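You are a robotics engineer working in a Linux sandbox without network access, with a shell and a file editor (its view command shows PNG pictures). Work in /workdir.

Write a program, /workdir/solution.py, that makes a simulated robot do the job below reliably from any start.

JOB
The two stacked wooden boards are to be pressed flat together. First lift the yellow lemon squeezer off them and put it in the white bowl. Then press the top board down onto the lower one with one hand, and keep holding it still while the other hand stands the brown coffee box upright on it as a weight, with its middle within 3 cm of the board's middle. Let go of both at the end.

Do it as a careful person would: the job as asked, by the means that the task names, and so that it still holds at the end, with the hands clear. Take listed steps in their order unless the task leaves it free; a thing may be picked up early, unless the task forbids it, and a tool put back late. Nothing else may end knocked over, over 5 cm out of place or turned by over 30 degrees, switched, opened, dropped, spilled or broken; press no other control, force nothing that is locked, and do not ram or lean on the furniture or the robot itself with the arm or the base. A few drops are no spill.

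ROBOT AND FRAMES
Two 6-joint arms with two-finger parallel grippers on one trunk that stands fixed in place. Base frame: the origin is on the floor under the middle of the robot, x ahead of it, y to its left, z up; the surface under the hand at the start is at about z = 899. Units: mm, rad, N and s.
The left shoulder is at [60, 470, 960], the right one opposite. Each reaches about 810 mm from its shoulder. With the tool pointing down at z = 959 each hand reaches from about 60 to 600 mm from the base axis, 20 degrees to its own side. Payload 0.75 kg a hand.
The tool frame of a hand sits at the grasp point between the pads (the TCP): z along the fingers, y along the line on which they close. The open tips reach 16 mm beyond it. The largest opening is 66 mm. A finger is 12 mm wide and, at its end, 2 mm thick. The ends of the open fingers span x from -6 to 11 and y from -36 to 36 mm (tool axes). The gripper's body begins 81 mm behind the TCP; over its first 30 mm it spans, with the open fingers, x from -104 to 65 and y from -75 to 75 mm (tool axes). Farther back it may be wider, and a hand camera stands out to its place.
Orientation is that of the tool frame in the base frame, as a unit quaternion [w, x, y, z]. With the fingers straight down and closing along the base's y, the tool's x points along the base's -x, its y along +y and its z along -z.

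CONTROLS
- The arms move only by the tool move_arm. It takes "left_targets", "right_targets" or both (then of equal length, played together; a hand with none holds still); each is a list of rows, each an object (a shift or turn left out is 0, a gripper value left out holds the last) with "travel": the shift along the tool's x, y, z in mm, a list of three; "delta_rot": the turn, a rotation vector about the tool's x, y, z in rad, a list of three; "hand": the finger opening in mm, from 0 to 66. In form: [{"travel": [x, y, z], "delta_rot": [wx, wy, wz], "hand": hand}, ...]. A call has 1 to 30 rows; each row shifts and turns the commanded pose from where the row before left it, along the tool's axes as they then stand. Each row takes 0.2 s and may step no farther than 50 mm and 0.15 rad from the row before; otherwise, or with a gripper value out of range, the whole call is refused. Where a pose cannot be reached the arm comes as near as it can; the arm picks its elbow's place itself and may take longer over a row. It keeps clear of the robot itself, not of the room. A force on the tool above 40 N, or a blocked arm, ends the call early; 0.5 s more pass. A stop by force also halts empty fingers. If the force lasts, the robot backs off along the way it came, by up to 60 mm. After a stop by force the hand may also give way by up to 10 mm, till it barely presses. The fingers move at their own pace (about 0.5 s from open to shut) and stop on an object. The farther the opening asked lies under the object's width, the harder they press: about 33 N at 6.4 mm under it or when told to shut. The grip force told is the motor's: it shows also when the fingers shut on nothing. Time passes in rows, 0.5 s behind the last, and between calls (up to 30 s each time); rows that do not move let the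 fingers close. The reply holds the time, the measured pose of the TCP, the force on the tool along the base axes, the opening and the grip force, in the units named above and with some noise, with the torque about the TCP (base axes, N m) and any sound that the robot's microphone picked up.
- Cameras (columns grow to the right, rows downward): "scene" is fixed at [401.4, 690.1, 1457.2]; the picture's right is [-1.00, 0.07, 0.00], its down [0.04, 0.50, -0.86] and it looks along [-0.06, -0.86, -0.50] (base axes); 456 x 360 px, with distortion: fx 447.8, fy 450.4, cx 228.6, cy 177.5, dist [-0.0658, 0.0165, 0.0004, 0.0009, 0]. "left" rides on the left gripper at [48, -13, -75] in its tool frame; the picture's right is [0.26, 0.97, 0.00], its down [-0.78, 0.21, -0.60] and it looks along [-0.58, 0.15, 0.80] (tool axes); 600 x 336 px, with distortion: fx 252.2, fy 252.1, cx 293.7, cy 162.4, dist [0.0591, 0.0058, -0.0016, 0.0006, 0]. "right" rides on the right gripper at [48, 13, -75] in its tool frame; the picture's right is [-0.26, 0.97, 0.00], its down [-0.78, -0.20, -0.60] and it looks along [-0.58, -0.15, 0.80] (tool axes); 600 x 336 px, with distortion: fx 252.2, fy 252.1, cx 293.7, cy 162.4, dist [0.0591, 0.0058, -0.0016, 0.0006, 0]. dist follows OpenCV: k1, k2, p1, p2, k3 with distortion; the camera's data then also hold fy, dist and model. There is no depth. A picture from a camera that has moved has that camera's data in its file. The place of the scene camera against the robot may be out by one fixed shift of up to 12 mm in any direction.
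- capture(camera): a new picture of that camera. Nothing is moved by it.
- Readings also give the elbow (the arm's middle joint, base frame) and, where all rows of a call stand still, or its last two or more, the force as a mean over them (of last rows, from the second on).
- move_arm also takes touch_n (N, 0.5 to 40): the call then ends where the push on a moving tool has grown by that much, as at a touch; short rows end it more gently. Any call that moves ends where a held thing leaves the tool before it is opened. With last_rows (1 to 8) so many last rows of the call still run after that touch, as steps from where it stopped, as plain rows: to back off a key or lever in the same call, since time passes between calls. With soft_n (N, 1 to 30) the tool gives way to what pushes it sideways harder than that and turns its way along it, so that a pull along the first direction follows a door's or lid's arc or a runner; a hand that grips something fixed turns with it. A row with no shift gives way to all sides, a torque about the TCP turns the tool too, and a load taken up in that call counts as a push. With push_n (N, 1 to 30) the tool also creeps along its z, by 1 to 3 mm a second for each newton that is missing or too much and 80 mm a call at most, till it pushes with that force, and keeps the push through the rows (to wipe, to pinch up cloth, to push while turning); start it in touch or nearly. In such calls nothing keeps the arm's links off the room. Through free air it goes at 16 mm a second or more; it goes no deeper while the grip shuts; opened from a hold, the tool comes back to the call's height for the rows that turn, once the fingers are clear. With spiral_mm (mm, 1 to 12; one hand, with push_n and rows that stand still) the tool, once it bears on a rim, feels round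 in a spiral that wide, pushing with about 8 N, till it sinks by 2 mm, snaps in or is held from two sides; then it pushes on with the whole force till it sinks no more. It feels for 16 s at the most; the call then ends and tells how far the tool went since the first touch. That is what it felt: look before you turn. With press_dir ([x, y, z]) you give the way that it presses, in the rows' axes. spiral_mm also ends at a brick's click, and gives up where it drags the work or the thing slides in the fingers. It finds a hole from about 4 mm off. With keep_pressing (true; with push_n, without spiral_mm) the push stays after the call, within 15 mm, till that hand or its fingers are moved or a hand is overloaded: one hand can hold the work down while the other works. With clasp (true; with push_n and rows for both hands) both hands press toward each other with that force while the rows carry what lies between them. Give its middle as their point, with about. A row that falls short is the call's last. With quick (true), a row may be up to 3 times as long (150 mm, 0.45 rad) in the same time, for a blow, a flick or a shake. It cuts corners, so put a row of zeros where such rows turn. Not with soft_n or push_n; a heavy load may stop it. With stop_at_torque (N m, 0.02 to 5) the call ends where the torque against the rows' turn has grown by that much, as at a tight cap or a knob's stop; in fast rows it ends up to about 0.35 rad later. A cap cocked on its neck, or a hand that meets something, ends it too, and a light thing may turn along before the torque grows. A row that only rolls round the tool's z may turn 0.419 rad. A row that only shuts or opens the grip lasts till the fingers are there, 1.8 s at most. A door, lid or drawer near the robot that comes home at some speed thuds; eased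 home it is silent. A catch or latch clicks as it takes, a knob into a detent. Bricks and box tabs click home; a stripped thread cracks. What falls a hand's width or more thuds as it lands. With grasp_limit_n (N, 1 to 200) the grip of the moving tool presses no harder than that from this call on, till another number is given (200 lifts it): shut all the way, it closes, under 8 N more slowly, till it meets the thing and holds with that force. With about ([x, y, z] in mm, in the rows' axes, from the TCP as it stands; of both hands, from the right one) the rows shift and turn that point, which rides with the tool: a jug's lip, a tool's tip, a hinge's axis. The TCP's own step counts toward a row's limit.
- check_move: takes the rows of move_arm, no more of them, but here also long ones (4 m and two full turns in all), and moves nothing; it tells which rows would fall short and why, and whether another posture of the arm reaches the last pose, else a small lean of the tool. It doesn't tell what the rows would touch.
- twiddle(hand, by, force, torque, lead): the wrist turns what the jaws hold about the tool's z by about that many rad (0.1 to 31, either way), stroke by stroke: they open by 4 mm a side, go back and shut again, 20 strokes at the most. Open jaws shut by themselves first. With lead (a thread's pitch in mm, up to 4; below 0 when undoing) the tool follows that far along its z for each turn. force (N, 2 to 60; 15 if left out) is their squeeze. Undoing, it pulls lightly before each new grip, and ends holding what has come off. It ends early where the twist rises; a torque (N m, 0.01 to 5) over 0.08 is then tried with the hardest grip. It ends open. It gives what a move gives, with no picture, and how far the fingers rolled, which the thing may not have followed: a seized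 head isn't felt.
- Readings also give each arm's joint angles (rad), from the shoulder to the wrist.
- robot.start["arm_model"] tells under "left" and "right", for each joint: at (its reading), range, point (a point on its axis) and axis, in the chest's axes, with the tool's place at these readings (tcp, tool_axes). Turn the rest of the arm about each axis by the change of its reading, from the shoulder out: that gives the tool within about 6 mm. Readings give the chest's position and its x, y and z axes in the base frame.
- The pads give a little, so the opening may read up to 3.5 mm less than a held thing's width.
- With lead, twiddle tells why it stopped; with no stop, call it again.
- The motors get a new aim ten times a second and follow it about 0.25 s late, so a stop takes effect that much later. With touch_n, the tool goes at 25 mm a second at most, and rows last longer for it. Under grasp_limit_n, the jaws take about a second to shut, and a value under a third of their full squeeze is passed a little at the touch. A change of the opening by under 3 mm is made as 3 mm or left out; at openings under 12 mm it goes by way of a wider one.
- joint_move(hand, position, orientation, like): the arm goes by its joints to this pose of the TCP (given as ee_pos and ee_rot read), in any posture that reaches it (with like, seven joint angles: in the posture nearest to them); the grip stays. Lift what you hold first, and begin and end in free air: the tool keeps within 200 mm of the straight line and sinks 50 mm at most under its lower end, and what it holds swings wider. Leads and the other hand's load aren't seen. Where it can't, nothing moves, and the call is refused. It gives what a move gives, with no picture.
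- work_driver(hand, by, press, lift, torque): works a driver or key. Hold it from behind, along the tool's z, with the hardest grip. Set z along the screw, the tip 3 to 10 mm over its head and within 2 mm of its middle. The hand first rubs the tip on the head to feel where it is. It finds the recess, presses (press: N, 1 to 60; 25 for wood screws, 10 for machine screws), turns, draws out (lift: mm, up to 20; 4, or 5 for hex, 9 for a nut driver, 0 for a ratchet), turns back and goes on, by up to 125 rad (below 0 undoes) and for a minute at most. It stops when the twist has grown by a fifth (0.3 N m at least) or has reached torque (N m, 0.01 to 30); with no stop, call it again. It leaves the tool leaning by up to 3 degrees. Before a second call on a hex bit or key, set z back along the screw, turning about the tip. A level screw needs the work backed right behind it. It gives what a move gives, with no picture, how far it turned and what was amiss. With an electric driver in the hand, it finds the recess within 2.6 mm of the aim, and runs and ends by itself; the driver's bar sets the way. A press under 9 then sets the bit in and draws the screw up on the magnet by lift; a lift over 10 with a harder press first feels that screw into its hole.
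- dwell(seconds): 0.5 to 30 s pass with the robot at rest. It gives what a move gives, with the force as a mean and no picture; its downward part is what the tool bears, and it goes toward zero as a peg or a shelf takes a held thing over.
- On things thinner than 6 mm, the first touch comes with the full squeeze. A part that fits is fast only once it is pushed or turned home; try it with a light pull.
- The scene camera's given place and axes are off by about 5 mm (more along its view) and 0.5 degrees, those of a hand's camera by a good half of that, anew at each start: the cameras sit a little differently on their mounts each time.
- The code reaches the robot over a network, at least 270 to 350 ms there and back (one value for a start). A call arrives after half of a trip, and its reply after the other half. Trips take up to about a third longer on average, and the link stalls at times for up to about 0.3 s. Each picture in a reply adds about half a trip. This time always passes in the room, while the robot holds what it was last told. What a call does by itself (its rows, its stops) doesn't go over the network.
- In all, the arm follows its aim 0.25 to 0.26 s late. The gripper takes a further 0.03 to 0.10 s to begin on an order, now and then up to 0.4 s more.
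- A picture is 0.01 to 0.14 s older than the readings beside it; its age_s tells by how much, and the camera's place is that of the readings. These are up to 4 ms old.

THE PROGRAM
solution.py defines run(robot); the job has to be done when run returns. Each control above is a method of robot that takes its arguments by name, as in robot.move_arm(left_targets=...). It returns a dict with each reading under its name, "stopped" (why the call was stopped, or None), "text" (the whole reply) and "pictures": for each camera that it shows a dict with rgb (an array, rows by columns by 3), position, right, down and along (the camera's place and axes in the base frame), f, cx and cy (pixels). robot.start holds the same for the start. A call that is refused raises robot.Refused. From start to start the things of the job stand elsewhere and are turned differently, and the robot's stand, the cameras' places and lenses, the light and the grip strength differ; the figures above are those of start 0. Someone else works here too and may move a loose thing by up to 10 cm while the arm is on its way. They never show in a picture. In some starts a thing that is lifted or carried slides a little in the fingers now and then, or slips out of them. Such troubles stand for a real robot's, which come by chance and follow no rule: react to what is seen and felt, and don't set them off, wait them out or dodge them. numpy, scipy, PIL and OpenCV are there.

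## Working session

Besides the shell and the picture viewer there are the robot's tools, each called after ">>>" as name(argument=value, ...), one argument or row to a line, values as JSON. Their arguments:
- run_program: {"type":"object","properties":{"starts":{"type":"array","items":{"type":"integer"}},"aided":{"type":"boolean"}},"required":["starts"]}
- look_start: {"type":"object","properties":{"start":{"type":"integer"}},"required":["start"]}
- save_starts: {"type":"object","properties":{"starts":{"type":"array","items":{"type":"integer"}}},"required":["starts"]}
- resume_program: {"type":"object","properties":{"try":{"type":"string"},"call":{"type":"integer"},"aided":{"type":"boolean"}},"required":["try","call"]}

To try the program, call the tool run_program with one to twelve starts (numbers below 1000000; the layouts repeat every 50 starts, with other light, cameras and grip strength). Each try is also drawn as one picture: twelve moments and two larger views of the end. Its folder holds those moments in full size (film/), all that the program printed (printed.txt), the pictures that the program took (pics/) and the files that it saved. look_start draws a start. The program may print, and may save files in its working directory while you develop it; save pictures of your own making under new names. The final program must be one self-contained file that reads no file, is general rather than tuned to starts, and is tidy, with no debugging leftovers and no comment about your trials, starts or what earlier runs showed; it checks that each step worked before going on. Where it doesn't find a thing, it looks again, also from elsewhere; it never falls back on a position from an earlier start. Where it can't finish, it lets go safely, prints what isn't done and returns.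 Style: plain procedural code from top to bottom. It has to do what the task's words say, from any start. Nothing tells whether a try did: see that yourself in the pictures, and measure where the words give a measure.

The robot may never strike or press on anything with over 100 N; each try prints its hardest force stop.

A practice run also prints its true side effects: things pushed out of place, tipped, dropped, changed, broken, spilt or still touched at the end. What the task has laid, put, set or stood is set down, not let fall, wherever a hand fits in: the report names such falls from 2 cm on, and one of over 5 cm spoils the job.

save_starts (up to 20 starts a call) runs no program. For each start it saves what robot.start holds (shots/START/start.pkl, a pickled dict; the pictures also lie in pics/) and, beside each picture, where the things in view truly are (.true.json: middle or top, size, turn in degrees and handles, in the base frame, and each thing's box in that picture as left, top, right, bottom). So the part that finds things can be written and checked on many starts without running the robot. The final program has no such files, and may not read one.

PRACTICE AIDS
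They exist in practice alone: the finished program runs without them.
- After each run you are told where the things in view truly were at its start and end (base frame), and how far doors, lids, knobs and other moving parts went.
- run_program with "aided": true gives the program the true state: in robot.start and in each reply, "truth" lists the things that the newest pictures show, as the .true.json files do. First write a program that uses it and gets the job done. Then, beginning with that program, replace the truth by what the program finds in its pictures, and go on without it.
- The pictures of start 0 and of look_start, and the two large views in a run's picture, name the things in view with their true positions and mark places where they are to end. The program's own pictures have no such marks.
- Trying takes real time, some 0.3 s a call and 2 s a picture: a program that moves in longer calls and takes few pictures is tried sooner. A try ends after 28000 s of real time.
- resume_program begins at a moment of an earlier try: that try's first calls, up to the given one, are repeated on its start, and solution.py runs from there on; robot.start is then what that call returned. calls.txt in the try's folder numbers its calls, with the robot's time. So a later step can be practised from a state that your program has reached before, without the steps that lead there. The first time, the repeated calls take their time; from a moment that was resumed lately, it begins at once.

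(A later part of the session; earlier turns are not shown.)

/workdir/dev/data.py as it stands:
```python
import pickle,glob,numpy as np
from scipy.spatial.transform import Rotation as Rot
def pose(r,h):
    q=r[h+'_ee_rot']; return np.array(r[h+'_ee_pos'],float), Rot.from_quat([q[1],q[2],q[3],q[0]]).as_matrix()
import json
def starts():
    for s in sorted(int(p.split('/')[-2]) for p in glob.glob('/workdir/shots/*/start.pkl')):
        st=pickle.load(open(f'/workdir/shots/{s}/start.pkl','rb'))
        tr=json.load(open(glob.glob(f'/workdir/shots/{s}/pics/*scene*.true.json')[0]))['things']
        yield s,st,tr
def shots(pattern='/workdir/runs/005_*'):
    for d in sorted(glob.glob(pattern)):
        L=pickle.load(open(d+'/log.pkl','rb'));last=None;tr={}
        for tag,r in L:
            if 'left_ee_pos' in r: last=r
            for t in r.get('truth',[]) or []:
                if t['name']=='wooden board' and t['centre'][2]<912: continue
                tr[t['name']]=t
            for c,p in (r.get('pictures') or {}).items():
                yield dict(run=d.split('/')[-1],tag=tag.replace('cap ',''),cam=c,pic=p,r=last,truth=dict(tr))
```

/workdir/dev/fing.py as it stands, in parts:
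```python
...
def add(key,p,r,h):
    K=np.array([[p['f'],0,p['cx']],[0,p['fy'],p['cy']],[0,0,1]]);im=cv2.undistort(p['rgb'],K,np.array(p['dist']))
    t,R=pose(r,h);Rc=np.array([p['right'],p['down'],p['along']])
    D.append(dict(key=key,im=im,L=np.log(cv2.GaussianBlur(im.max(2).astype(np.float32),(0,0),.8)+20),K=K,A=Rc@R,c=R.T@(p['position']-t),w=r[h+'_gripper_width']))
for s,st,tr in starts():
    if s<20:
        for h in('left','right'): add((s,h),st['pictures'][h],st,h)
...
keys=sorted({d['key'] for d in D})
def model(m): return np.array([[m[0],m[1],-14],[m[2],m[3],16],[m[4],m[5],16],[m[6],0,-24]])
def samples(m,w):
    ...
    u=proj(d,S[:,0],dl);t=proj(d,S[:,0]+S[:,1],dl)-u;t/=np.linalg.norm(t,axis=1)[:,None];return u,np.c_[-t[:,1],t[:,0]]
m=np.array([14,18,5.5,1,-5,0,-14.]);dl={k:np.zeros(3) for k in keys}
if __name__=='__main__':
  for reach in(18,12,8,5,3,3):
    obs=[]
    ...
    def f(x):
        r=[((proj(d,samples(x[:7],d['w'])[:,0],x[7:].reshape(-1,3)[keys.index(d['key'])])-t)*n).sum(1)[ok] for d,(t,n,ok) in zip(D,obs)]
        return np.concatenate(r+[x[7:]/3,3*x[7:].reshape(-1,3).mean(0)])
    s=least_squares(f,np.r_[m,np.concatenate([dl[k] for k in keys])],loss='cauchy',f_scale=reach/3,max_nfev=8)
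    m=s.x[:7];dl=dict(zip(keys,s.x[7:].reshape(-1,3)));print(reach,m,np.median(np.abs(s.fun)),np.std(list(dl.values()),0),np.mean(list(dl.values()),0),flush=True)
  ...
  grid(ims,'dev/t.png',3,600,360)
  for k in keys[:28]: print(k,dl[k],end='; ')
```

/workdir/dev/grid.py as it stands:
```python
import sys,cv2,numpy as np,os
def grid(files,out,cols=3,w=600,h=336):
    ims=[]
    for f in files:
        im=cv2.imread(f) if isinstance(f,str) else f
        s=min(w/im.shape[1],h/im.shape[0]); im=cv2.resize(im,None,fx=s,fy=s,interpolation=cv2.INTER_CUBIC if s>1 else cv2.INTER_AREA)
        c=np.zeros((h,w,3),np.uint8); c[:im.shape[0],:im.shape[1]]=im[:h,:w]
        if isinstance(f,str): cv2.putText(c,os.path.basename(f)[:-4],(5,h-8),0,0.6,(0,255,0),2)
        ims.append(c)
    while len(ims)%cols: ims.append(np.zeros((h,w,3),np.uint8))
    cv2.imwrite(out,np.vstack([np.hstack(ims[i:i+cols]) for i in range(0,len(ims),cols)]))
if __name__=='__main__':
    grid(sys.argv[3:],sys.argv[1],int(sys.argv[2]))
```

View /workdir/dev/t.png

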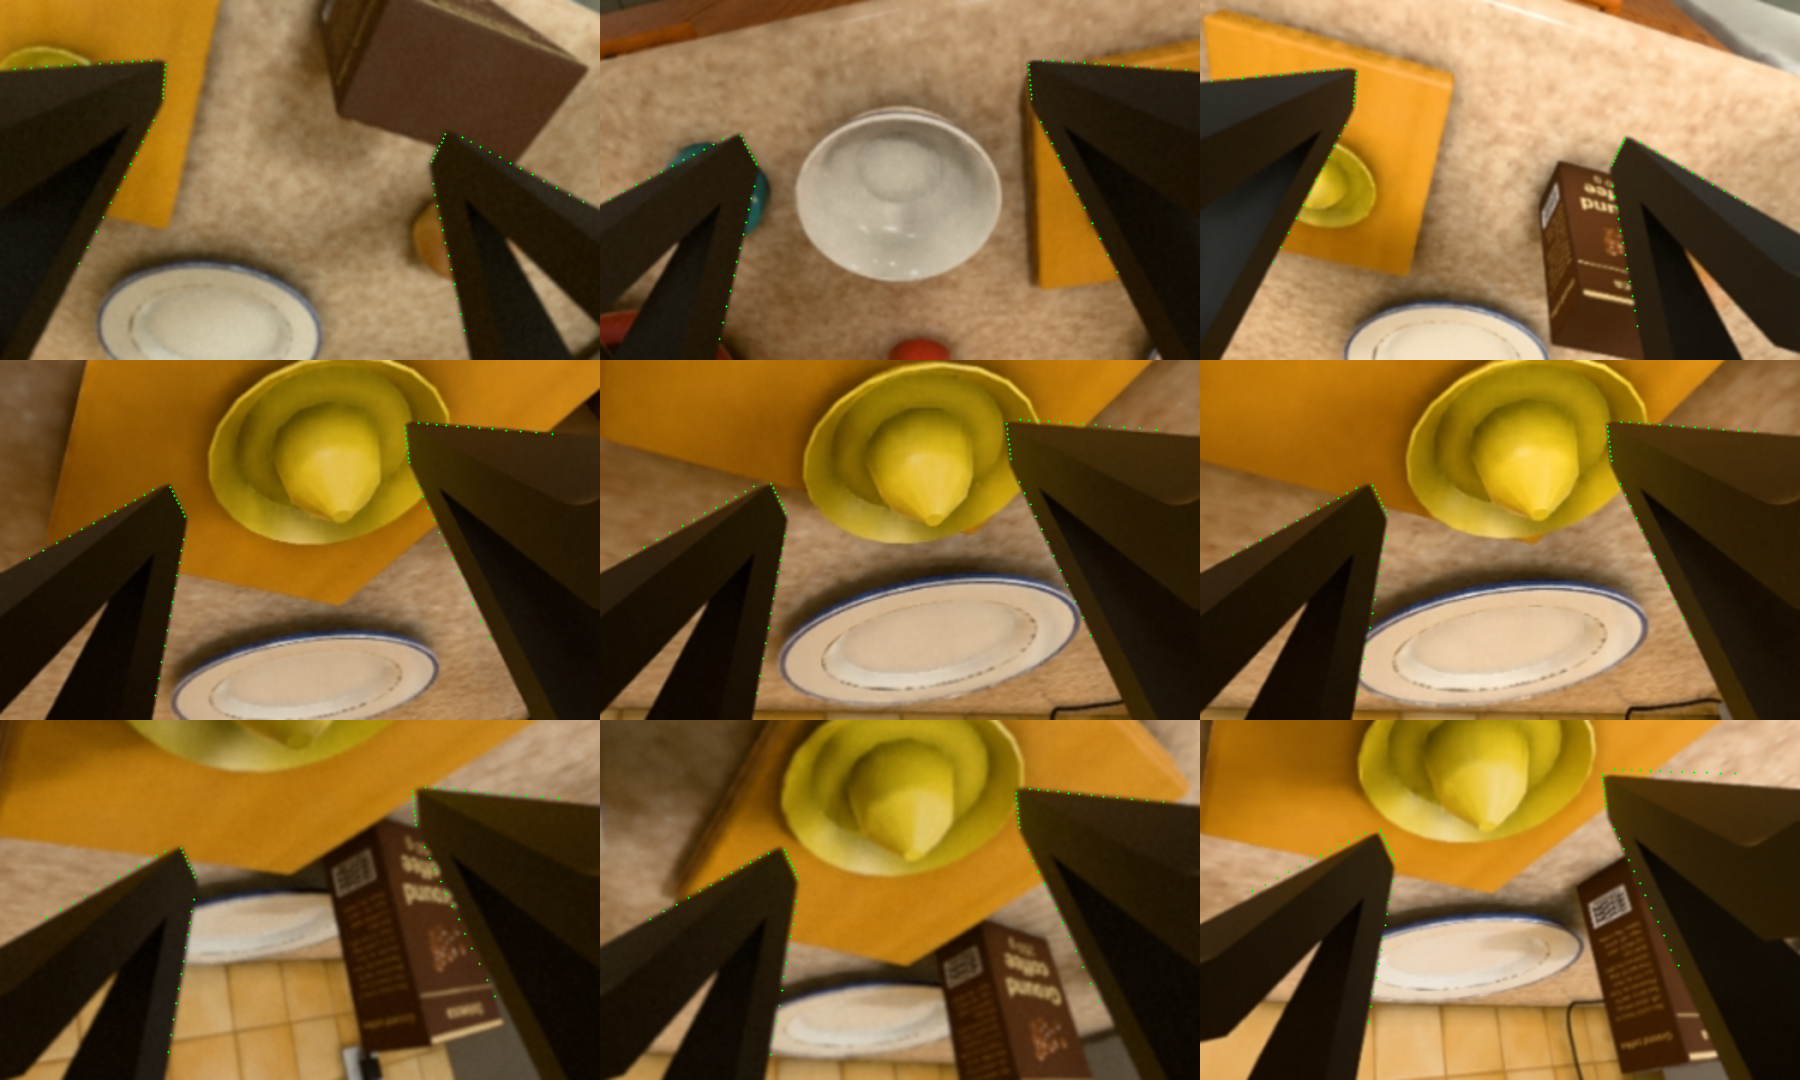

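```bash
cd /workdir && python3 - <<'E'
import sys;sys.path.insert(0,'/workdir/dev')
from data import *
np.set_printoptions(precision=2,suppress=True,linewidth=200)
for s in shots('/workdir/runs/005_start[09]'):
    h=s['cam']
    if h=='scene': continue
    p=s['pic'];t,R=pose(s['r'],h);Rc=np.array([p['right'],p['down'],p['along']])
    print(s['run'][4:],s['tag'],h,R.T@(p['position']-t),np.round((Rc@R).ravel()*1000).astype(int),s['r'][h+'_gripper_width'],p['age_s'])
for h in('left','right'):
  A=[];C=[]
  for s,st,tr in starts():
    p=st['pictures'][h];t,R=pose(st,h);Rc=np.array([p['right'],p['down'],p['along']]);A.append((Rc@R).ravel());C.append(R.T@(p['position']-t))
  print(np.round(np.mean(A,0)*1000),np.std(A,0)*1000,np.mean(C,0),np.std(C,0))
print({(st['pictures']['left']['f'],st['pictures']['scene']['f'],st['pictures']['scene']['rgb'].shape) for s,st,tr in starts()})
print(st['right_ee_rot'],st['pictures']['right']['position'],st['pictures']['right']['along'])
E
```

```text
start0 start right [ 47.65  12.65 -74.85] [-256  967    1 -775 -204 -598 -578 -154  801] 66.0 0.047
start0 start left [ 48.54 -13.06 -73.74] [ 255  967    2 -776  206 -596 -577  151  803] 66.0 0.021
start0 sq1 right [ 47.32  11.95 -74.47] [-254  967   -1 -777 -205 -596 -577 -150  803] 66.0 0.02
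start0 sq2 right [ 47.65  12.45 -74.75] [-255  967    1 -776 -204 -597 -577 -153  802] 54.0 0.024
start0 sqlift right [ 47.02  12.2  -74.77] [-256  967    1 -777 -205 -595 -576 -153  803] 36.8 0.034
start0 overbowl right [ 48.02  12.41 -74.79] [-256  967    1 -775 -205 -597 -577 -154  802] 33.8 0.035
start0 bowl right [ 48.72  12.28 -75.14] [-255  967    2 -778 -204 -594 -574 -153  804] 65.8 0.022
start0 board1 right [ 46.82  13.2  -75.05] [-258  966    1 -775 -206 -598 -578 -155  801] 65.8 0.028
start0 board2 right [ 48.22  11.92 -74.63] [-252  968    3 -778 -200 -596 -576 -153  803] 65.8 0.022
start0 board3 left [ 46.5  -12.85 -73.99] [ 256  967    0 -774  205 -599 -579  154  801] 66.0 0.023
start0 box1 left [ 47.93 -13.24 -73.43] [ 256  967    4 -773  207 -600 -581  150  800] 66.0 0.026
start0 box2 left [ 48.33 -13.13 -73.65] [ 257  966    1 -774  206 -598 -578  153  801] 66.0 0.022
start0 boxlift left [ 47.95 -13.02 -73.64] [ 256  967    0 -775  205 -598 -578  153  801] 48.8 0.032
start0 boxdown left [ 48.07 -13.08 -73.5 ] [ 258  966    1 -775  207 -597 -577  153  802] 49.0 0.037
start0 check left [ 47.84 -13.26 -74.28] [ 257  966   -3 -778  205 -594 -573  155  805] 66.0 0.025
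start9 start right [ 48.37  13.8  -74.93] [-256  967    0 -776 -205 -597 -577 -153  802] 65.9 0.023
start9 start left [ 47.44 -12.66 -73.85] [ 257  966   -1 -775  205 -598 -578  154  802] 65.9 0.029
start9 sq1 right [ 47.55  13.2  -75.13] [-251  968   -1 -776 -202 -597 -578 -150  802] 65.9 0.042
start9 sq2 right [ 47.16  13.22 -75.37] [-256  967   -1 -775 -206 -598 -578 -152  802] 54.0 0.046
start9 sqlift right [ 48.06  13.6  -74.9 ] [-256  967   -1 -775 -205 -598 -578 -152  802] 35.3 0.037
start9 overbowl right [ 47.94  14.01 -74.98] [-255  967    1 -776 -204 -597 -577 -154  802] 35.3 0.041
start9 bowl right [ 48.74  13.22 -75.26] [-255  967    0 -778 -205 -594 -574 -151  804] 65.9 0.046
start9 board1 right [ 47.5   14.28 -74.36] [-255  967    1 -775 -204 -599 -579 -153  801] 65.9 0.044
start9 board2 right [ 47.97  12.86 -74.24] [-251  968    1 -777 -200 -597 -578 -151  802] 65.9 0.017
start9 board3 left [ 47.06 -11.75 -73.64] [ 257  966    0 -774  206 -599 -579  154  801] 65.9 0.042
start9 box1 left [ 49.   -10.87 -74.97] [ 250  968    2 -774  201 -601 -582  148  799] 65.9 0.047
start9 box2 left [ 48.78 -11.58 -74.42] [ 256  967    0 -777  205 -596 -576  152  803] 65.9 0.043
start9 boxlift left [ 48.22 -11.94 -74.81] [ 256  967   -4 -776  203 -597 -576  155  802] 49.1 0.015
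start9 boxdown left [ 48.75 -11.83 -73.62] [ 256  967   -2 -776  204 -596 -576  154  803] 49.1 0.017
start9 check left [ 48.76 -11.75 -74.38] [ 257  966   -2 -778  206 -594 -573  154  805] 65.9 0.044
[ 256.  967.   -1. -776.  205. -597. -577.  153.  802.] [1.09 0.29 1.1  0.71 1.08 0.89 0.95 1.07 0.66] [ 48.14 -12.82 -73.76] [0.77 0.59 0.28]
[-256.  967.    0. -776. -205. -597. -577. -153.  802.] [1.1  0.29 1.05 0.69 1.12 0.92 0.97 1.03 0.69] [ 48.21  12.92 -75.04] [0.53 0.48 0.31]
{(252.2, 420.7, (360, 456, 3)), (252.2, 350.9, (360, 456, 3)), (252.2, 435.4, (360, 456, 3)), (252.2, 366.7, (360, 456, 3)), (252.2, 447.8, (360, 456, 3)), (252.2, 397.9, (360, 456, 3)), (252.2, 436.0, (360, 456, 3)), (252.2, 386.0, (360, 456, 3)), (252.2, 392.9, (360, 456, 3)), (252.2, 420.9, (360, 456, 3)), (252.2, 408.4, (360, 456, 3)), (252.2, 372.7, (360, 456, 3)), (252.2, 417.7, (360, 456, 3)), (252.2, 391.7, (360, 456, 3)), (252.2, 389.2, (360, 456, 3))}
[-0.003, -0.001, 1.0, -0.004] [ 216.4 -107.7 1196.3] [ 0.57 -0.16 -0.81]
```

```bash
cd /workdir && python3 - <<'E'
import re
s=open('dev/fing.py').read()
s=s.replace("K=K,A=Rc@R,c=R.T@(p['position']-t),w=r[h+'_gripper_width']))","K=K,A=MT.setdefault(key,(Rc@R,R.T@(p['position']-t)))[0],c=MT[key][1],w=r[h+'_gripper_width']))").replace("D=[]","D=[];MT={}")
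s=s.replace("if s<20:","if s<60:")
s=s.replace("return np.concatenate(r+[x[7:]/3,3*x[7:].reshape(-1,3).mean(0)])","r=np.concatenate(r);k=reach/3;r=np.sign(r)*k*np.sqrt(np.log1p((r/k)**2));return np.concatenate([r,x[7:]/3,100*x[7:].reshape(-1,3).mean(0)])").replace("loss='cauchy',f_scale=reach/3,","")
s=s.replace("m=np.array([14,18,5.5,1,-5,0,-14.])","m=np.array([14,16,7,0,-4,0,-9.])").replace("for k in keys[:28]: print(k,dl[k],end='; ')","")
open('dev/fing.py','w').write(s)
E
time python3 dev/fing.py
```

```text
18 [15.26 13.55  9.67 -0.62 -2.55  0.68 -8.04] 0.6465909237826737 [2.92 1.99 3.47] [ 0.   -0.05  0.03]
12 [15.7  12.71  9.71 -0.45 -1.13  0.01 -7.83] 0.5679819574387832 [2.86 2.04 3.6 ] [ 0.   -0.08  0.03]
8 [15.49 13.38  9.65 -0.33 -0.92 -0.01 -7.93] 0.5244658398249835 [2.86 2.04 3.58] [ 0.   -0.08  0.02]
5 [15.3  13.99  9.64 -0.3  -0.8   0.01 -8.22] 0.4793603767119181 [2.85 2.04 3.54] [-0.   -0.06  0.02]
3 [15.11 14.67  9.62 -0.25 -0.76  0.05 -8.59] 0.41274037335148905 [2.85 2.02 3.49] [ 0.   -0.05  0.01]
3 [15.12 14.62  9.63 -0.25 -0.78  0.07 -8.61] 0.4364669072347716 [2.85 2.02 3.5 ] [ 0.   -0.04  0.01]
real	1m17.629s
user	1m27.478s
sys	0m0.291s
```

View /workdir/dev/t.png

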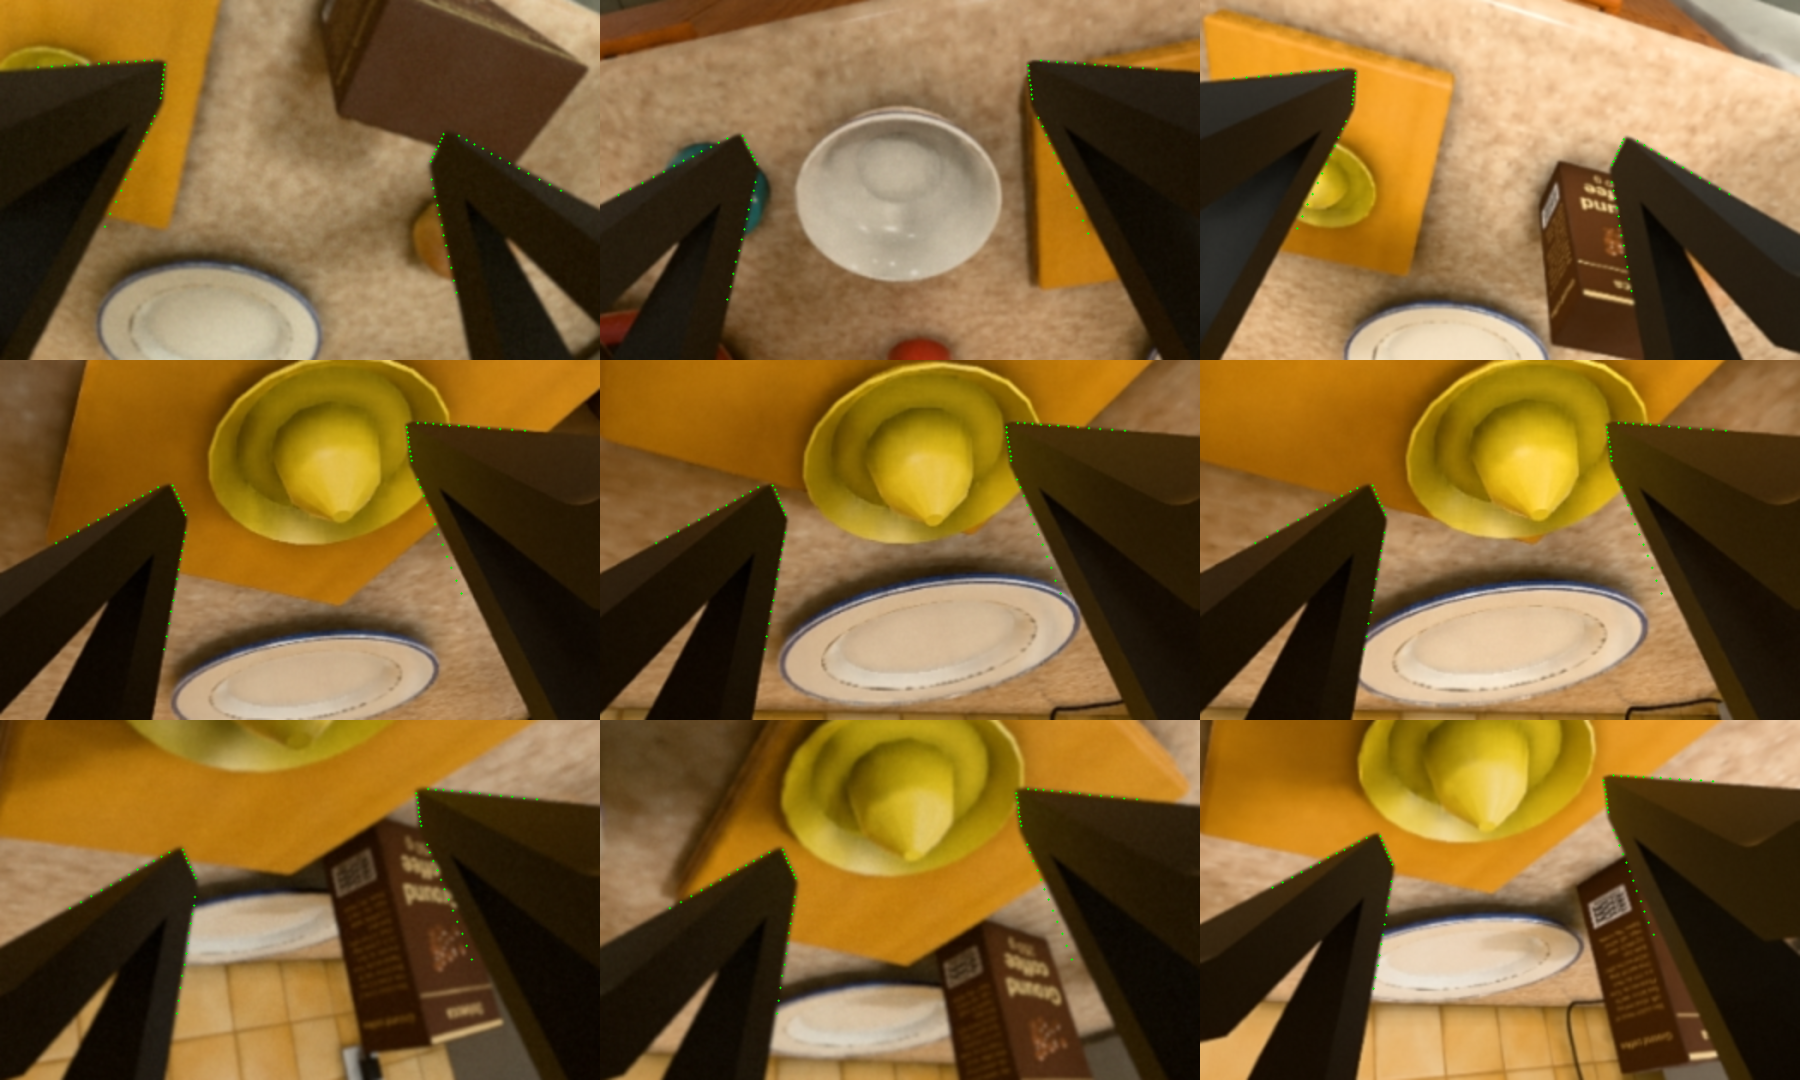

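```bash
cd /workdir && python3 - <<'E'
s=open('dev/fing.py').read()
s=s.replace("def model(m): return np.array([[m[0],m[1],-14],[m[2],m[3],16],[m[4],m[5],16],[m[6],0,-24]])","def model(m): return np.array([[m[0],m[1],-14],[m[2],m[3],m[7]],[m[4],m[5],m[7]],[m[6],m[8],-24]])")
s=s.replace("m=np.array([14,16,7,0,-4,0,-9.]);dl={k:np.zeros(3) for k in keys}","m,dl=pickle.load(open('dev/fing.pkl','rb'));m=np.r_[m,16,0][:9]")
s=s.replace("x[:7]","x[:9]").replace("x[7:]","x[9:]").replace("(18,12,8,5,3,3)","(8,6,4,3)")
open('dev/fing.py','w').write(s)
E
time python3 dev/fing.py
```

```text
8 [ 14.46  16.92   9.37   0.12  -1.15   0.08 -14.5   16.54   3.39] 0.2646253921738455 [2.93 1.98 3.62] [ 0.   -0.09 -0.  ]
6 [ 14.47  16.86   9.32   0.18  -1.16   0.12 -15.67  16.65   4.09] 0.26069542420204206 [2.93 1.97 3.62] [ 0.   -0.09  0.  ]
4 [ 14.46  16.91   9.34   0.15  -1.13   0.09 -15.64  16.58   4.09] 0.2519424357111528 [2.93 1.98 3.61] [ 0.   -0.09 -0.  ]
3 [ 14.4   17.08   9.32   0.17  -1.16   0.11 -15.7   16.63   4.12] 0.24911969580970192 [2.93 1.97 3.61] [ 0.   -0.08 -0.  ]
real	0m48.497s
user	0m53.497s
sys	0m0.344s
```

View /workdir/dev/t.png

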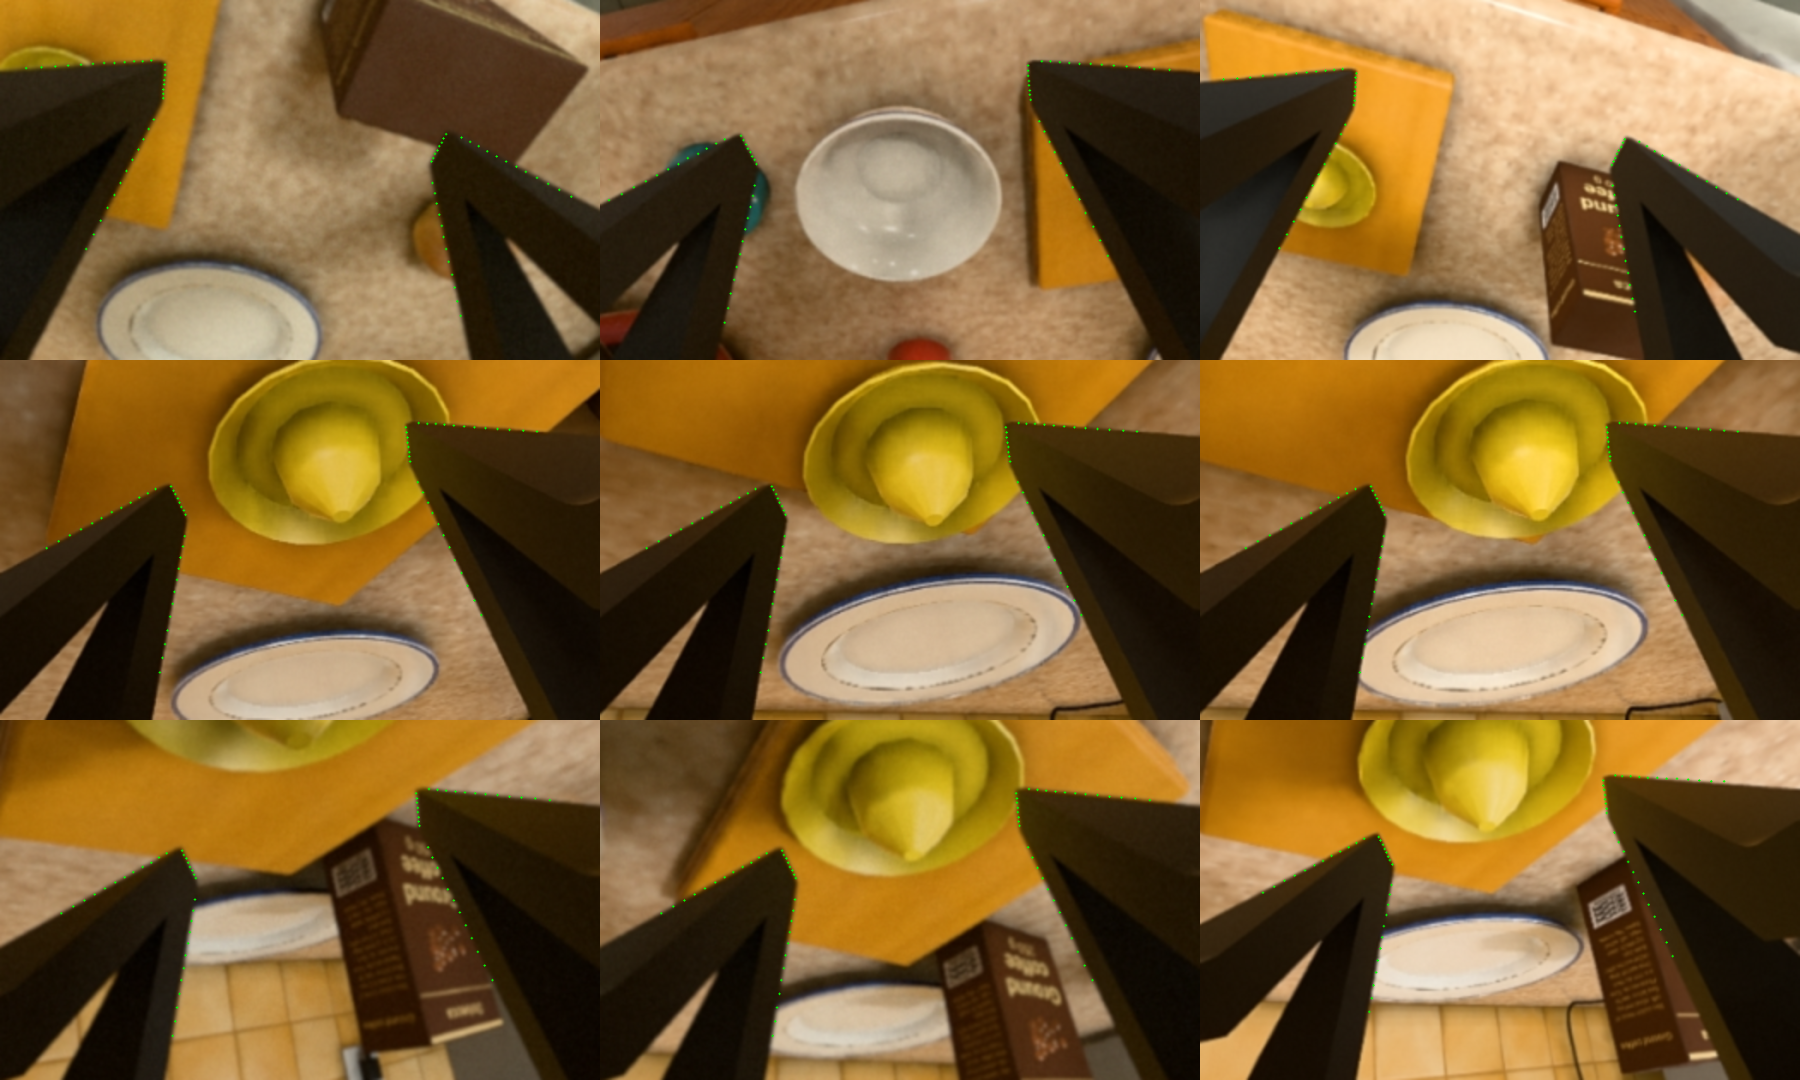

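```bash
cd /workdir && cat > dev/vis.py <<'E'
import itertools

import cv2
import numpy as np
from scipy.ndimage import map_coordinates
from scipy.optimize import least_squares, minimize
from scipy.spatial.transform import Rotation

UP = np.array([0.0, 0.0, 1.0])
COUNTER_Z = 900.0
FINGER = np.array([[14.4, 17.1, -14], [9.3, 0.2, 16.6], [-1.2, 0.1, 16.6], [-15.7, 4.1, -24]])


def ring(radius, height):
    angles = np.linspace(0, 2 * np.pi, 24, endpoint=False)
    return np.c_[radius * np.cos(angles), radius * np.sin(angles), np.full(24, height)]


def block(length, width, height):
    return np.array(list(itertools.product((-length / 2, length / 2), (-width / 2, width / 2), (0, height))))


SHAPES = {
    'squeezer': np.vstack([ring(42, 16), ring(34, 1), ring(3, 36)]),
    'bowl': ring(69, 59),
    'board': block(200, 160, 24),
    'box': block(85, 50, 140),
}


def straighten(picture):
    lens = np.array([[picture['f'], 0, picture['cx']], [0, picture['fy'], picture['cy']], [0, 0, 1]])
    dist = np.array(picture['dist'], float)
    rgb = cv2.GaussianBlur(cv2.undistort(picture['rgb'], lens, dist).astype(np.float32), (0, 0), 0.8)
    blank = cv2.undistort(np.full(rgb.shape[:2], 255, np.uint8), lens, dist) < 255
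    axes = np.array([picture['right'], picture['down'], picture['along']], float)
    return lens, rgb, blank, axes


def pixels(matrix, points):
    q = points @ matrix.T
    return q[..., :2] / np.maximum(q[..., 2:], 1.0)


def sample(image, uv):
    return map_coordinates(image, [uv[..., 1], uv[..., 0]], order=1, mode='nearest')


def finger_outlines(opening):
    finger = FINGER + [0, opening / 2, 0]
    return np.array([finger, finger[::-1] * [1, -1, 1]])


def calibrate(picture, tcp, tool_axes, opening):
    lens, rgb, _, axes = straighten(picture)
    turn, told = axes @ tool_axes, tool_axes.T @ (picture['position'] - tcp)
    shade = np.log(rgb.max(2) + 20)
    outlines = finger_outlines(opening)
    along = np.linspace(0.1, 0.9, 8)[:, None, None, None]
    points = (outlines[:, :-1] * (1 - along) + outlines[:, 1:] * along).reshape(-1, 3)
    edges = np.diff(pixels(lens @ turn, outlines - told), axis=1)
    edges = np.tile((edges / np.linalg.norm(edges, axis=2, keepdims=True)).reshape(-1, 2), (8, 1))
    outward = np.c_[-edges[:, 1], edges[:, 0]]
    place = told
    for step, gap in ((1.5, 3.0), (0.3, 1.5)):
        trials = place + step * np.array(list(itertools.product(range(-8, 9), repeat=3)))
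        uv = pixels(lens @ turn, points - trials[:, None])
        contrast = sample(shade, uv + gap * outward) - sample(shade, uv - gap * outward)
        place = trials[contrast.sum(1).argmax()]
    return {'turn': turn, 'told': told, 'place': place}


def make_view(picture, mount, opening):
    lens, rgb, hidden, axes = straighten(picture)
    eye = pivot = np.array(picture['position'], float)
    if mount:
        tool_axes = axes.T @ mount['turn']
        pivot = eye - tool_axes @ mount['told']
        eye = pivot + tool_axes @ mount['place']
        cover = hidden.astype(np.uint8)
        for uv in pixels(lens @ mount['turn'], finger_outlines(opening) - mount['place']):
            uv[[0, 3]] += 8 * (uv[[0, 3]] - uv[[1, 2]])
            cv2.fillPoly(cover, [uv.round().astype(np.int32)], 1)
        hidden = cv2.dilate(cover, np.ones((7, 7), np.uint8)) > 0
    r, g, b = np.log(rgb + 4).transpose(2, 0, 1)
    return {'matrix': lens @ axes, 'eye': eye, 'pivot': pivot, 'hidden': hidden, 'rgb': rgb, 'on_hand': bool(mount),
            'red': r - g, 'yellow': g - b, 'light': np.maximum(r, g)}


def on_plane(view, uv, z):
    rays = np.concatenate([uv, np.ones_like(uv[..., :1])], -1) @ np.linalg.inv(view['matrix']).T
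    return view['eye'] + rays * ((z - view['eye'][2]) / np.minimum(rays[..., 2:], -1e-3))
E
cat > dev/views.py <<'E'
import sys;sys.path.insert(0,'/workdir/dev')
from data import *
import vis,os
MP='/workdir/dev/mounts.pkl';M=pickle.load(open(MP,'rb')) if os.path.exists(MP) else {}
def mount(s,st,h):
    if h=='scene': return None
    if (s,h) not in M:
        M[s,h]=vis.calibrate(st['pictures'][h],*pose(st,h),st[h+'_gripper_width']);pickle.dump(M,open(MP,'wb'))
    return M[s,h]
NM={'lemon squeezer':'squeezer','cereal bowl':'bowl','wooden board':'board','ground coffee box':'box'}
def tr(T):
    return {NM[t['name']]:t for t in T if t['name'] in NM and not(t['name']=='wooden board' and t['centre'][2]<912)}
def allviews(runs='/workdir/runs/005_*',st=True):
    if st:
      for s,S,T in starts():
        for h in('left','right','scene'):
            TT=[t for f in glob.glob(f'/workdir/shots/{s}/pics/*.true.json') for t in json.load(open(f))['things']]
            yield dict(s=s,tag='start',cam=h,pic=S['pictures'][h],mount=mount(s,S,h),w=S.get(h+'_gripper_width'),truth=tr(TT),start=S,r=S)
    for x in shots(runs):
        s=int(x['run'].split('start')[1])
        if x['tag']=='start': S=x['r'];continue
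        yield dict(s=s,tag=x['tag'],cam=x['cam'],pic=x['pic'],mount=mount(s,S,x['cam']),w=x['r'].get(x['cam']+'_gripper_width'),truth=tr(x['truth'].values()),start=S,r=x['r'])
E
python3 - <<'E'
import sys,time;sys.path.insert(0,'/workdir/dev')
from views import *
np.set_printoptions(precision=2,suppress=True,linewidth=200)
m,dl=pickle.load(open('dev/fing.pkl','rb'))
t=time.time();E=[]
for s,S,T in starts():
    for h in('left','right'):
        k=mount(s,S,h);d=k['place']-k['told']
        if (s,h) in dl: E.append(d-dl[s,h])
        else: print(s,h,d,end='; ')
print(time.time()-t,np.mean(E,0),np.std(E,0),np.abs(E).max(0))
E
```

```text
60 left [-3.9  3.   0. ]; 60 right [0.3 0.6 0.9]; 61 left [-4.2  1.5  2.7]; 61 right [ 3.9  2.7 -2.1]; 62 left [-2.4 -1.8  4.8]; 62 right [-2.7  2.7 -3.3]; 63 left [-1.5  3.9  1.5]; 63 right [-0.3  0.3  2.7]; 64 left [ 2.4 -0.3  2.1]; 64 right [-3.  -1.8  2.1]; 65 left [0.6 2.1 2.1]; 65 right [-6.  -4.5  5.7]; 66 left [ 1.8 -0.9 -2.7]; 66 right [1.2 0.3 0.6]; 67 left [ 6.9 -1.2 -3.9]; 67 right [0.  1.5 2.1]; 68 left [-2.4  1.2  0.3]; 68 right [-1.5  3.9 -1.8]; 69 left [-4.8 -1.5  1.8]; 69 right [ 3.   1.5 -2.1]; 5.408926963806152 [-0.09 -0.08  0.61] [0.09 0.12 0.21] [0.27 0.31 0.97]
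```

```bash
cd /workdir && sed -i 's/shade = np.log(rgb.max(2) + 20)/shade = np.sqrt(rgb.max(2))/' dev/vis.py && rm dev/mounts.pkl && cat >> dev/vis.py <<'E'


def drawn(view, points, pose):
    world = points @ Rotation.from_rotvec(pose[3] * UP).as_matrix().T + pose[:3]
    leaned = (world - view['pivot']) @ Rotation.from_rotvec([pose[4], pose[5], 0]).as_matrix().T
    return pixels(view['matrix'], leaned + view['pivot'] - view['eye'])


def silhouette(view, shape, pose, shrink=1):
    hull = cv2.convexHull((drawn(view, shape, pose) / shrink).round().astype(np.int32))
    return cv2.fillConvexPoly(np.zeros_like(view['hidden'][::shrink, ::shrink], np.uint8), hull, 1) > 0


def fit_outline(view, shape, match, unknown, pose, expected, spread):
    unsure = cv2.dilate(unknown.astype(np.uint8), np.ones((3, 3), np.uint8))
    unsure[:3] = unsure[-3:] = unsure[:, :3] = unsure[:, -3:] = 1
    for reach in (14, 8, 4, 3):
        uv = drawn(view, shape, pose)
        loop = cv2.convexHull(uv.astype(np.float32), returnPoints=False)[:, 0]
        loop = np.r_[loop, loop[0]]
        sides = np.diff(uv[loop], axis=0)
        way = np.r_[0, np.cumsum(np.linalg.norm(sides, axis=1))]
        marks = np.arange(0, way[-1], max(3, way[-1] / 600))
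        points = np.array([np.interp(marks, way, shape[loop, k]) for k in range(3)]).T
        sides = sides[np.searchsorted(way, marks, side='right') - 1]
        outward = np.c_[sides[:, 1], -sides[:, 0]] / np.linalg.norm(sides, axis=1, keepdims=True)
        uv = drawn(view, points, pose)
        offsets = np.arange(-reach, reach + 0.1, 0.25)
        lines = uv[:, None] + offsets[:, None] * outward[:, None]
        step = sum(sample(match, lines - gap * outward[:, None]) - sample(match, lines + gap * outward[:, None]) for gap in (0.7, 2)) / 2
        step *= sample(unsure, lines) == 0
        best = (step * (1 - 0.3 * (offsets / reach) ** 2)).argmax(1)
        edge = lines[np.arange(len(uv)), best]
        seen = sample(unsure, uv) == 0
        good = seen & (step[np.arange(len(uv)), best] > 0.2)
        if good.sum() < 10:
            return None

        def misfit(trial):
            miss = ((drawn(view, points[good], trial) - edge[good]) * outward[good]).sum(1) / (reach / 3)
            return np.r_[np.sign(miss) * np.sqrt(np.log1p(miss ** 2)) * reach / 9, (trial - expected) / spread]

        fit = least_squares(misfit, pose, x_scale=[5, 5, 5, 0.05, 0.03, 0.03], max_nfev=12)
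        pose = fit.x
    inside = silhouette(view, shape, pose) & ~unknown
    close = np.abs(((drawn(view, points, pose) - edge) * outward).sum(1)) < 2
    variance = np.linalg.inv(fit.jac.T @ fit.jac)
    return {'pose': pose, 'at': pose[:3], 'yaw': np.degrees(pose[3]), 'doubt': np.sqrt(variance[0, 0] + variance[1, 1]),
            'fill': (match[inside] > 0.5).sum() / max(inside.sum(), 1), 'edged': (good & close).sum() / seen.sum(), 'seen': seen.mean(),
            'strain': np.linalg.norm((pose - expected) / spread), 'uv': uv, 'ok': good & close, 'vis': seen}
E
cat > dev/label.py <<'E'
import sys;sys.path.insert(0,'/workdir/dev')
from views import *
import cv2
from vis import *
np.set_printoptions(precision=2,suppress=True,linewidth=200)
def counter(v):
    uv=np.dstack(np.meshgrid(np.arange(v['red'].shape[1]),np.arange(v['red'].shape[0]))).astype(float)
    P=on_plane(v,uv,900.)
    return (P[...,0]>340)&(P[...,0]<750)&(np.abs(P[...,1])<450)&~v['hidden']
out=[];REF={}
for x in allviews():
    v=make_view(x['pic'],x['mount'],x['w']);roi=counter(v)
    L=np.percentile(v['light'][~v['hidden']],75)
    c=roi&(v['light']>L-.7)&(v['yellow']<.9)
    if x['tag']=='start': REF[x['s'],x['cam']]=np.median(v['red'][c]),np.median(v['yellow'][c])
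    ref=REF[x['s'],x['cam']]
    r=v['red']-ref[0];y=v['yellow']-ref[1];l=v['light']-L
    s=lambda z:np.clip(.5+z,0,1)
    m={'squeezer':s(np.minimum.reduce([(.08-r)/.16,(y-.3)/.5,(l+1.2)/.5])),'board':s(np.minimum.reduce([(r-.06)/.1,(y-.6)/.8,(l+1)/.5,(.5-r)/.2])),
       'bowl':s(np.minimum((-.12-y)/.25,(l+.8)/.5)),'box':s(np.minimum.reduce([(r-.13)/.15,(-.5-l)/.6,(.7-r)/.2]))}
    for n,t in x['truth'].items():
        if x['tag'] in('sqlift','overbowl','boxlift','boxdown','overboard','lowered'): continue
        p=np.array([*t['centre'][:2],t['foot_top_z'][0] if n!='board' else 900,np.radians(t['yaw']),0,0])
        if (v['matrix']@(p[:3]-v['eye']))[2]<60 or t['tilt']>10: continue
        unk=v['hidden']|((l<-1)&(n!='box'))|((m['squeezer']>.5)&(n in('board','bowl')))
        f=fit_outline(v,SHAPES[n],m[n],unk,p,p,np.array([8,8,5,.08,.045,.045]) if x['mount'] else np.array([8,8,8,.02,.01,.01]))
        if f and f['edged']>.6 and f['seen']>.4:
            sil=silhouette(v,SHAPES[n],f['pose']).astype(np.uint8);k=np.ones((5,5),np.uint8)
            ins=(cv2.erode(sil,k)>0)&~v['hidden'];o=(cv2.dilate(sil,k,iterations=3)>cv2.dilate(sil,k))&~v['hidden']
            if ins.sum()<50 or o.sum()<20: continue
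            F=np.dstack([v['red'],v['yellow'],l]);g=lambda q:F[q][np.random.randint(q.sum(),size=200)]
            out.append(dict(s=x['s'],tag=x['tag'],cam=x['cam'],n=n,ref=ref,L=L,ins=g(ins),o=g(o),d=f['pose']-p,edged=f['edged'],fill=f['fill'],own=(np.median(v['red'][c]),np.median(v['yellow'][c])) if c.sum()>500 else ref))
pickle.dump(out,open('dev/label.pkl','wb'))
for n in SHAPES:
  for hand in(1,0):
    o=[q for q in out if q['n']==n and (q['cam']!='scene')==hand];med=np.array([np.median(q['ins'],0) for q in o]);ref=np.array([q['ref'] for q in o]);own=np.array([q['own'] for q in o])
    print(n,hand,len(o),'raw',med.mean(0),med.std(0),'ref',(med[:,:2]-ref).mean(0),(med[:,:2]-ref).std(0),'own',(med[:,:2]-own).std(0),'edged',np.mean([q['edged'] for q in o]).round(2))
    print('    d',np.mean([q['d']*[1,1,1,57,57,57] for q in o],0),np.std([q['d']*[1,1,1,57,57,57] for q in o],0))
print(np.mean(list(REF.values()),0),np.std(list(REF.values()),0),np.min(list(REF.values()),0),np.max(list(REF.values()),0))
E
time python3 dev/label.py
```

```text
squeezer 1 51 raw [ 0.19  2.12 -0.22] [0.03 0.29 0.09] ref [-0.02  1.84] [0.01 0.27] own [0.02 0.27] edged 0.94
    d [ 0.12 -0.74  0.18  0.05 -0.47 -0.09] [3.59 6.76 1.71 0.38 1.96 1.56]
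squeezer 0 58 raw [ 0.18  1.92 -0.17] [0.04 0.25 0.09] ref [-0.01  1.64] [0.02 0.24] own [0.02 0.24] edged 0.94
    d [-0.46 -0.44 -0.41  0.   -0.02  0.05] [3.63 1.97 1.47 0.   0.2  0.24]
bowl 1 71 raw [ 0.05  0.12 -0.12] [0.04 0.06 0.09] ref [-0.14 -0.15] [0.02 0.05] own [0.02 0.05] edged 0.96
    d [-9.45  1.98 -0.42  0.01 -0.33 -1.44] [5.46 6.94 1.77 0.38 1.7  1.68]
bowl 0 59 raw [ 0.06  0.17 -0.14] [0.04 0.18 0.16] ref [-0.14 -0.11] [0.03 0.18] own [0.03 0.18] edged 0.82
    d [-1.89 -0.71  1.73 -0.   -0.02  0.06] [3.6  3.7  2.5  0.01 0.21 0.23]
board 1 128 raw [ 0.4   1.58 -0.05] [0.04 0.32 0.15] ref [0.21 1.31] [0.02 0.31] own [0.02 0.31] edged 0.96
    d [ 3.64 -3.13 -1.66 -0.39  0.26  0.5 ] [5.52 6.56 2.14 2.3  1.7  1.58]
board 0 61 raw [ 0.39  1.49 -0.06] [0.06 0.36 0.17] ref [0.19 1.21] [0.05 0.35] own [0.05 0.35] edged 0.87
    d [ 1.7  -0.91 -1.57  0.1  -0.01 -0.04] [4.05 4.44 2.8  0.21 0.24 0.24]
box 1 74 raw [ 0.53  0.93 -0.95] [0.06 0.23 0.11] ref [0.33 0.66] [0.05 0.22] own [0.05 0.22] edged 0.89
    d [ 2.16 -1.12 -1.97 -0.7  -0.53 -0.29] [6.21 5.21 2.51 1.95 1.79 1.23]
box 0 59 raw [ 0.49  0.81 -0.92] [0.05 0.23 0.11] ref [0.3  0.53] [0.04 0.21] own [0.04 0.21] edged 0.85
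    d [-0.35 -0.56 -1.77 -0.05 -0.04 -0.02] [3.58 2.57 2.1  0.17 0.21 0.22]
[0.19 0.27] [0.03 0.04] [0.11 0.16] [0.27 0.37]
real	0m30.631s
user	0m28.398s
sys	0m2.068s
```

```bash
cd /workdir && cat > dev/scat.py <<'E'
import pickle,numpy as np,cv2
out=pickle.load(open('/workdir/dev/label.pkl','rb'))
rng={0:(-.4,.8,.1),1:(-.6,2.4,.2),2:(-2.6,.6,.2)}
rows=[]
for a,b in((0,1),(0,2),(1,2)):
  row=[]
  for n in('squeezer','bowl','board','box'):
    W=470;H=400;im=np.full((H,W,3),255,np.float32)
    f=lambda v,k,N:np.clip(((v-rng[k][0])/(rng[k][1]-rng[k][0])*N).astype(int),0,N-1)
    for key,col in(('o',(0,1,1)),('ins',(1,1,0))):
        P=np.vstack([q[key]-[*q['ref'],0] for q in out if q['n']==n]);h=np.zeros((H,W));np.add.at(h,(H-1-f(P[:,b],b,H),f(P[:,a],a,W)),1)
        h=cv2.GaussianBlur(h,(0,0),1.2);im*=1-np.clip(np.sqrt(h)*.7,0,.9)[...,None]*col
    im=im.astype(np.uint8)
    for v in np.arange(rng[a][0],rng[a][1],rng[a][2]):
        x=int(f(np.array(v+1e-6),a,W));im[:,x]=im[:,x]*(.85 if abs(v)>.01 else .3);cv2.putText(im,'%.1f'%v,(x,H-3),0,.3,(0,0,0))
    for v in np.arange(rng[b][0],rng[b][1],rng[b][2]):
        y=H-1-int(f(np.array(v+1e-6),b,H));im[y]=im[y]*(.85 if abs(v)>.01 else .3);cv2.putText(im,'%.1f'%v,(0,y),0,.3,(0,0,0))
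    cv2.putText(im,n+' x=%s y=%s'%(['red','yellow','light'][a],['red','yellow','light'][b]),(150,15),0,.5,(0,0,0));row.append(im)
  rows.append(np.hstack(row))
cv2.imwrite('/workdir/dev/t.png',np.vstack(rows))
E
python3 dev/scat.py
```

```text
(no output)
```

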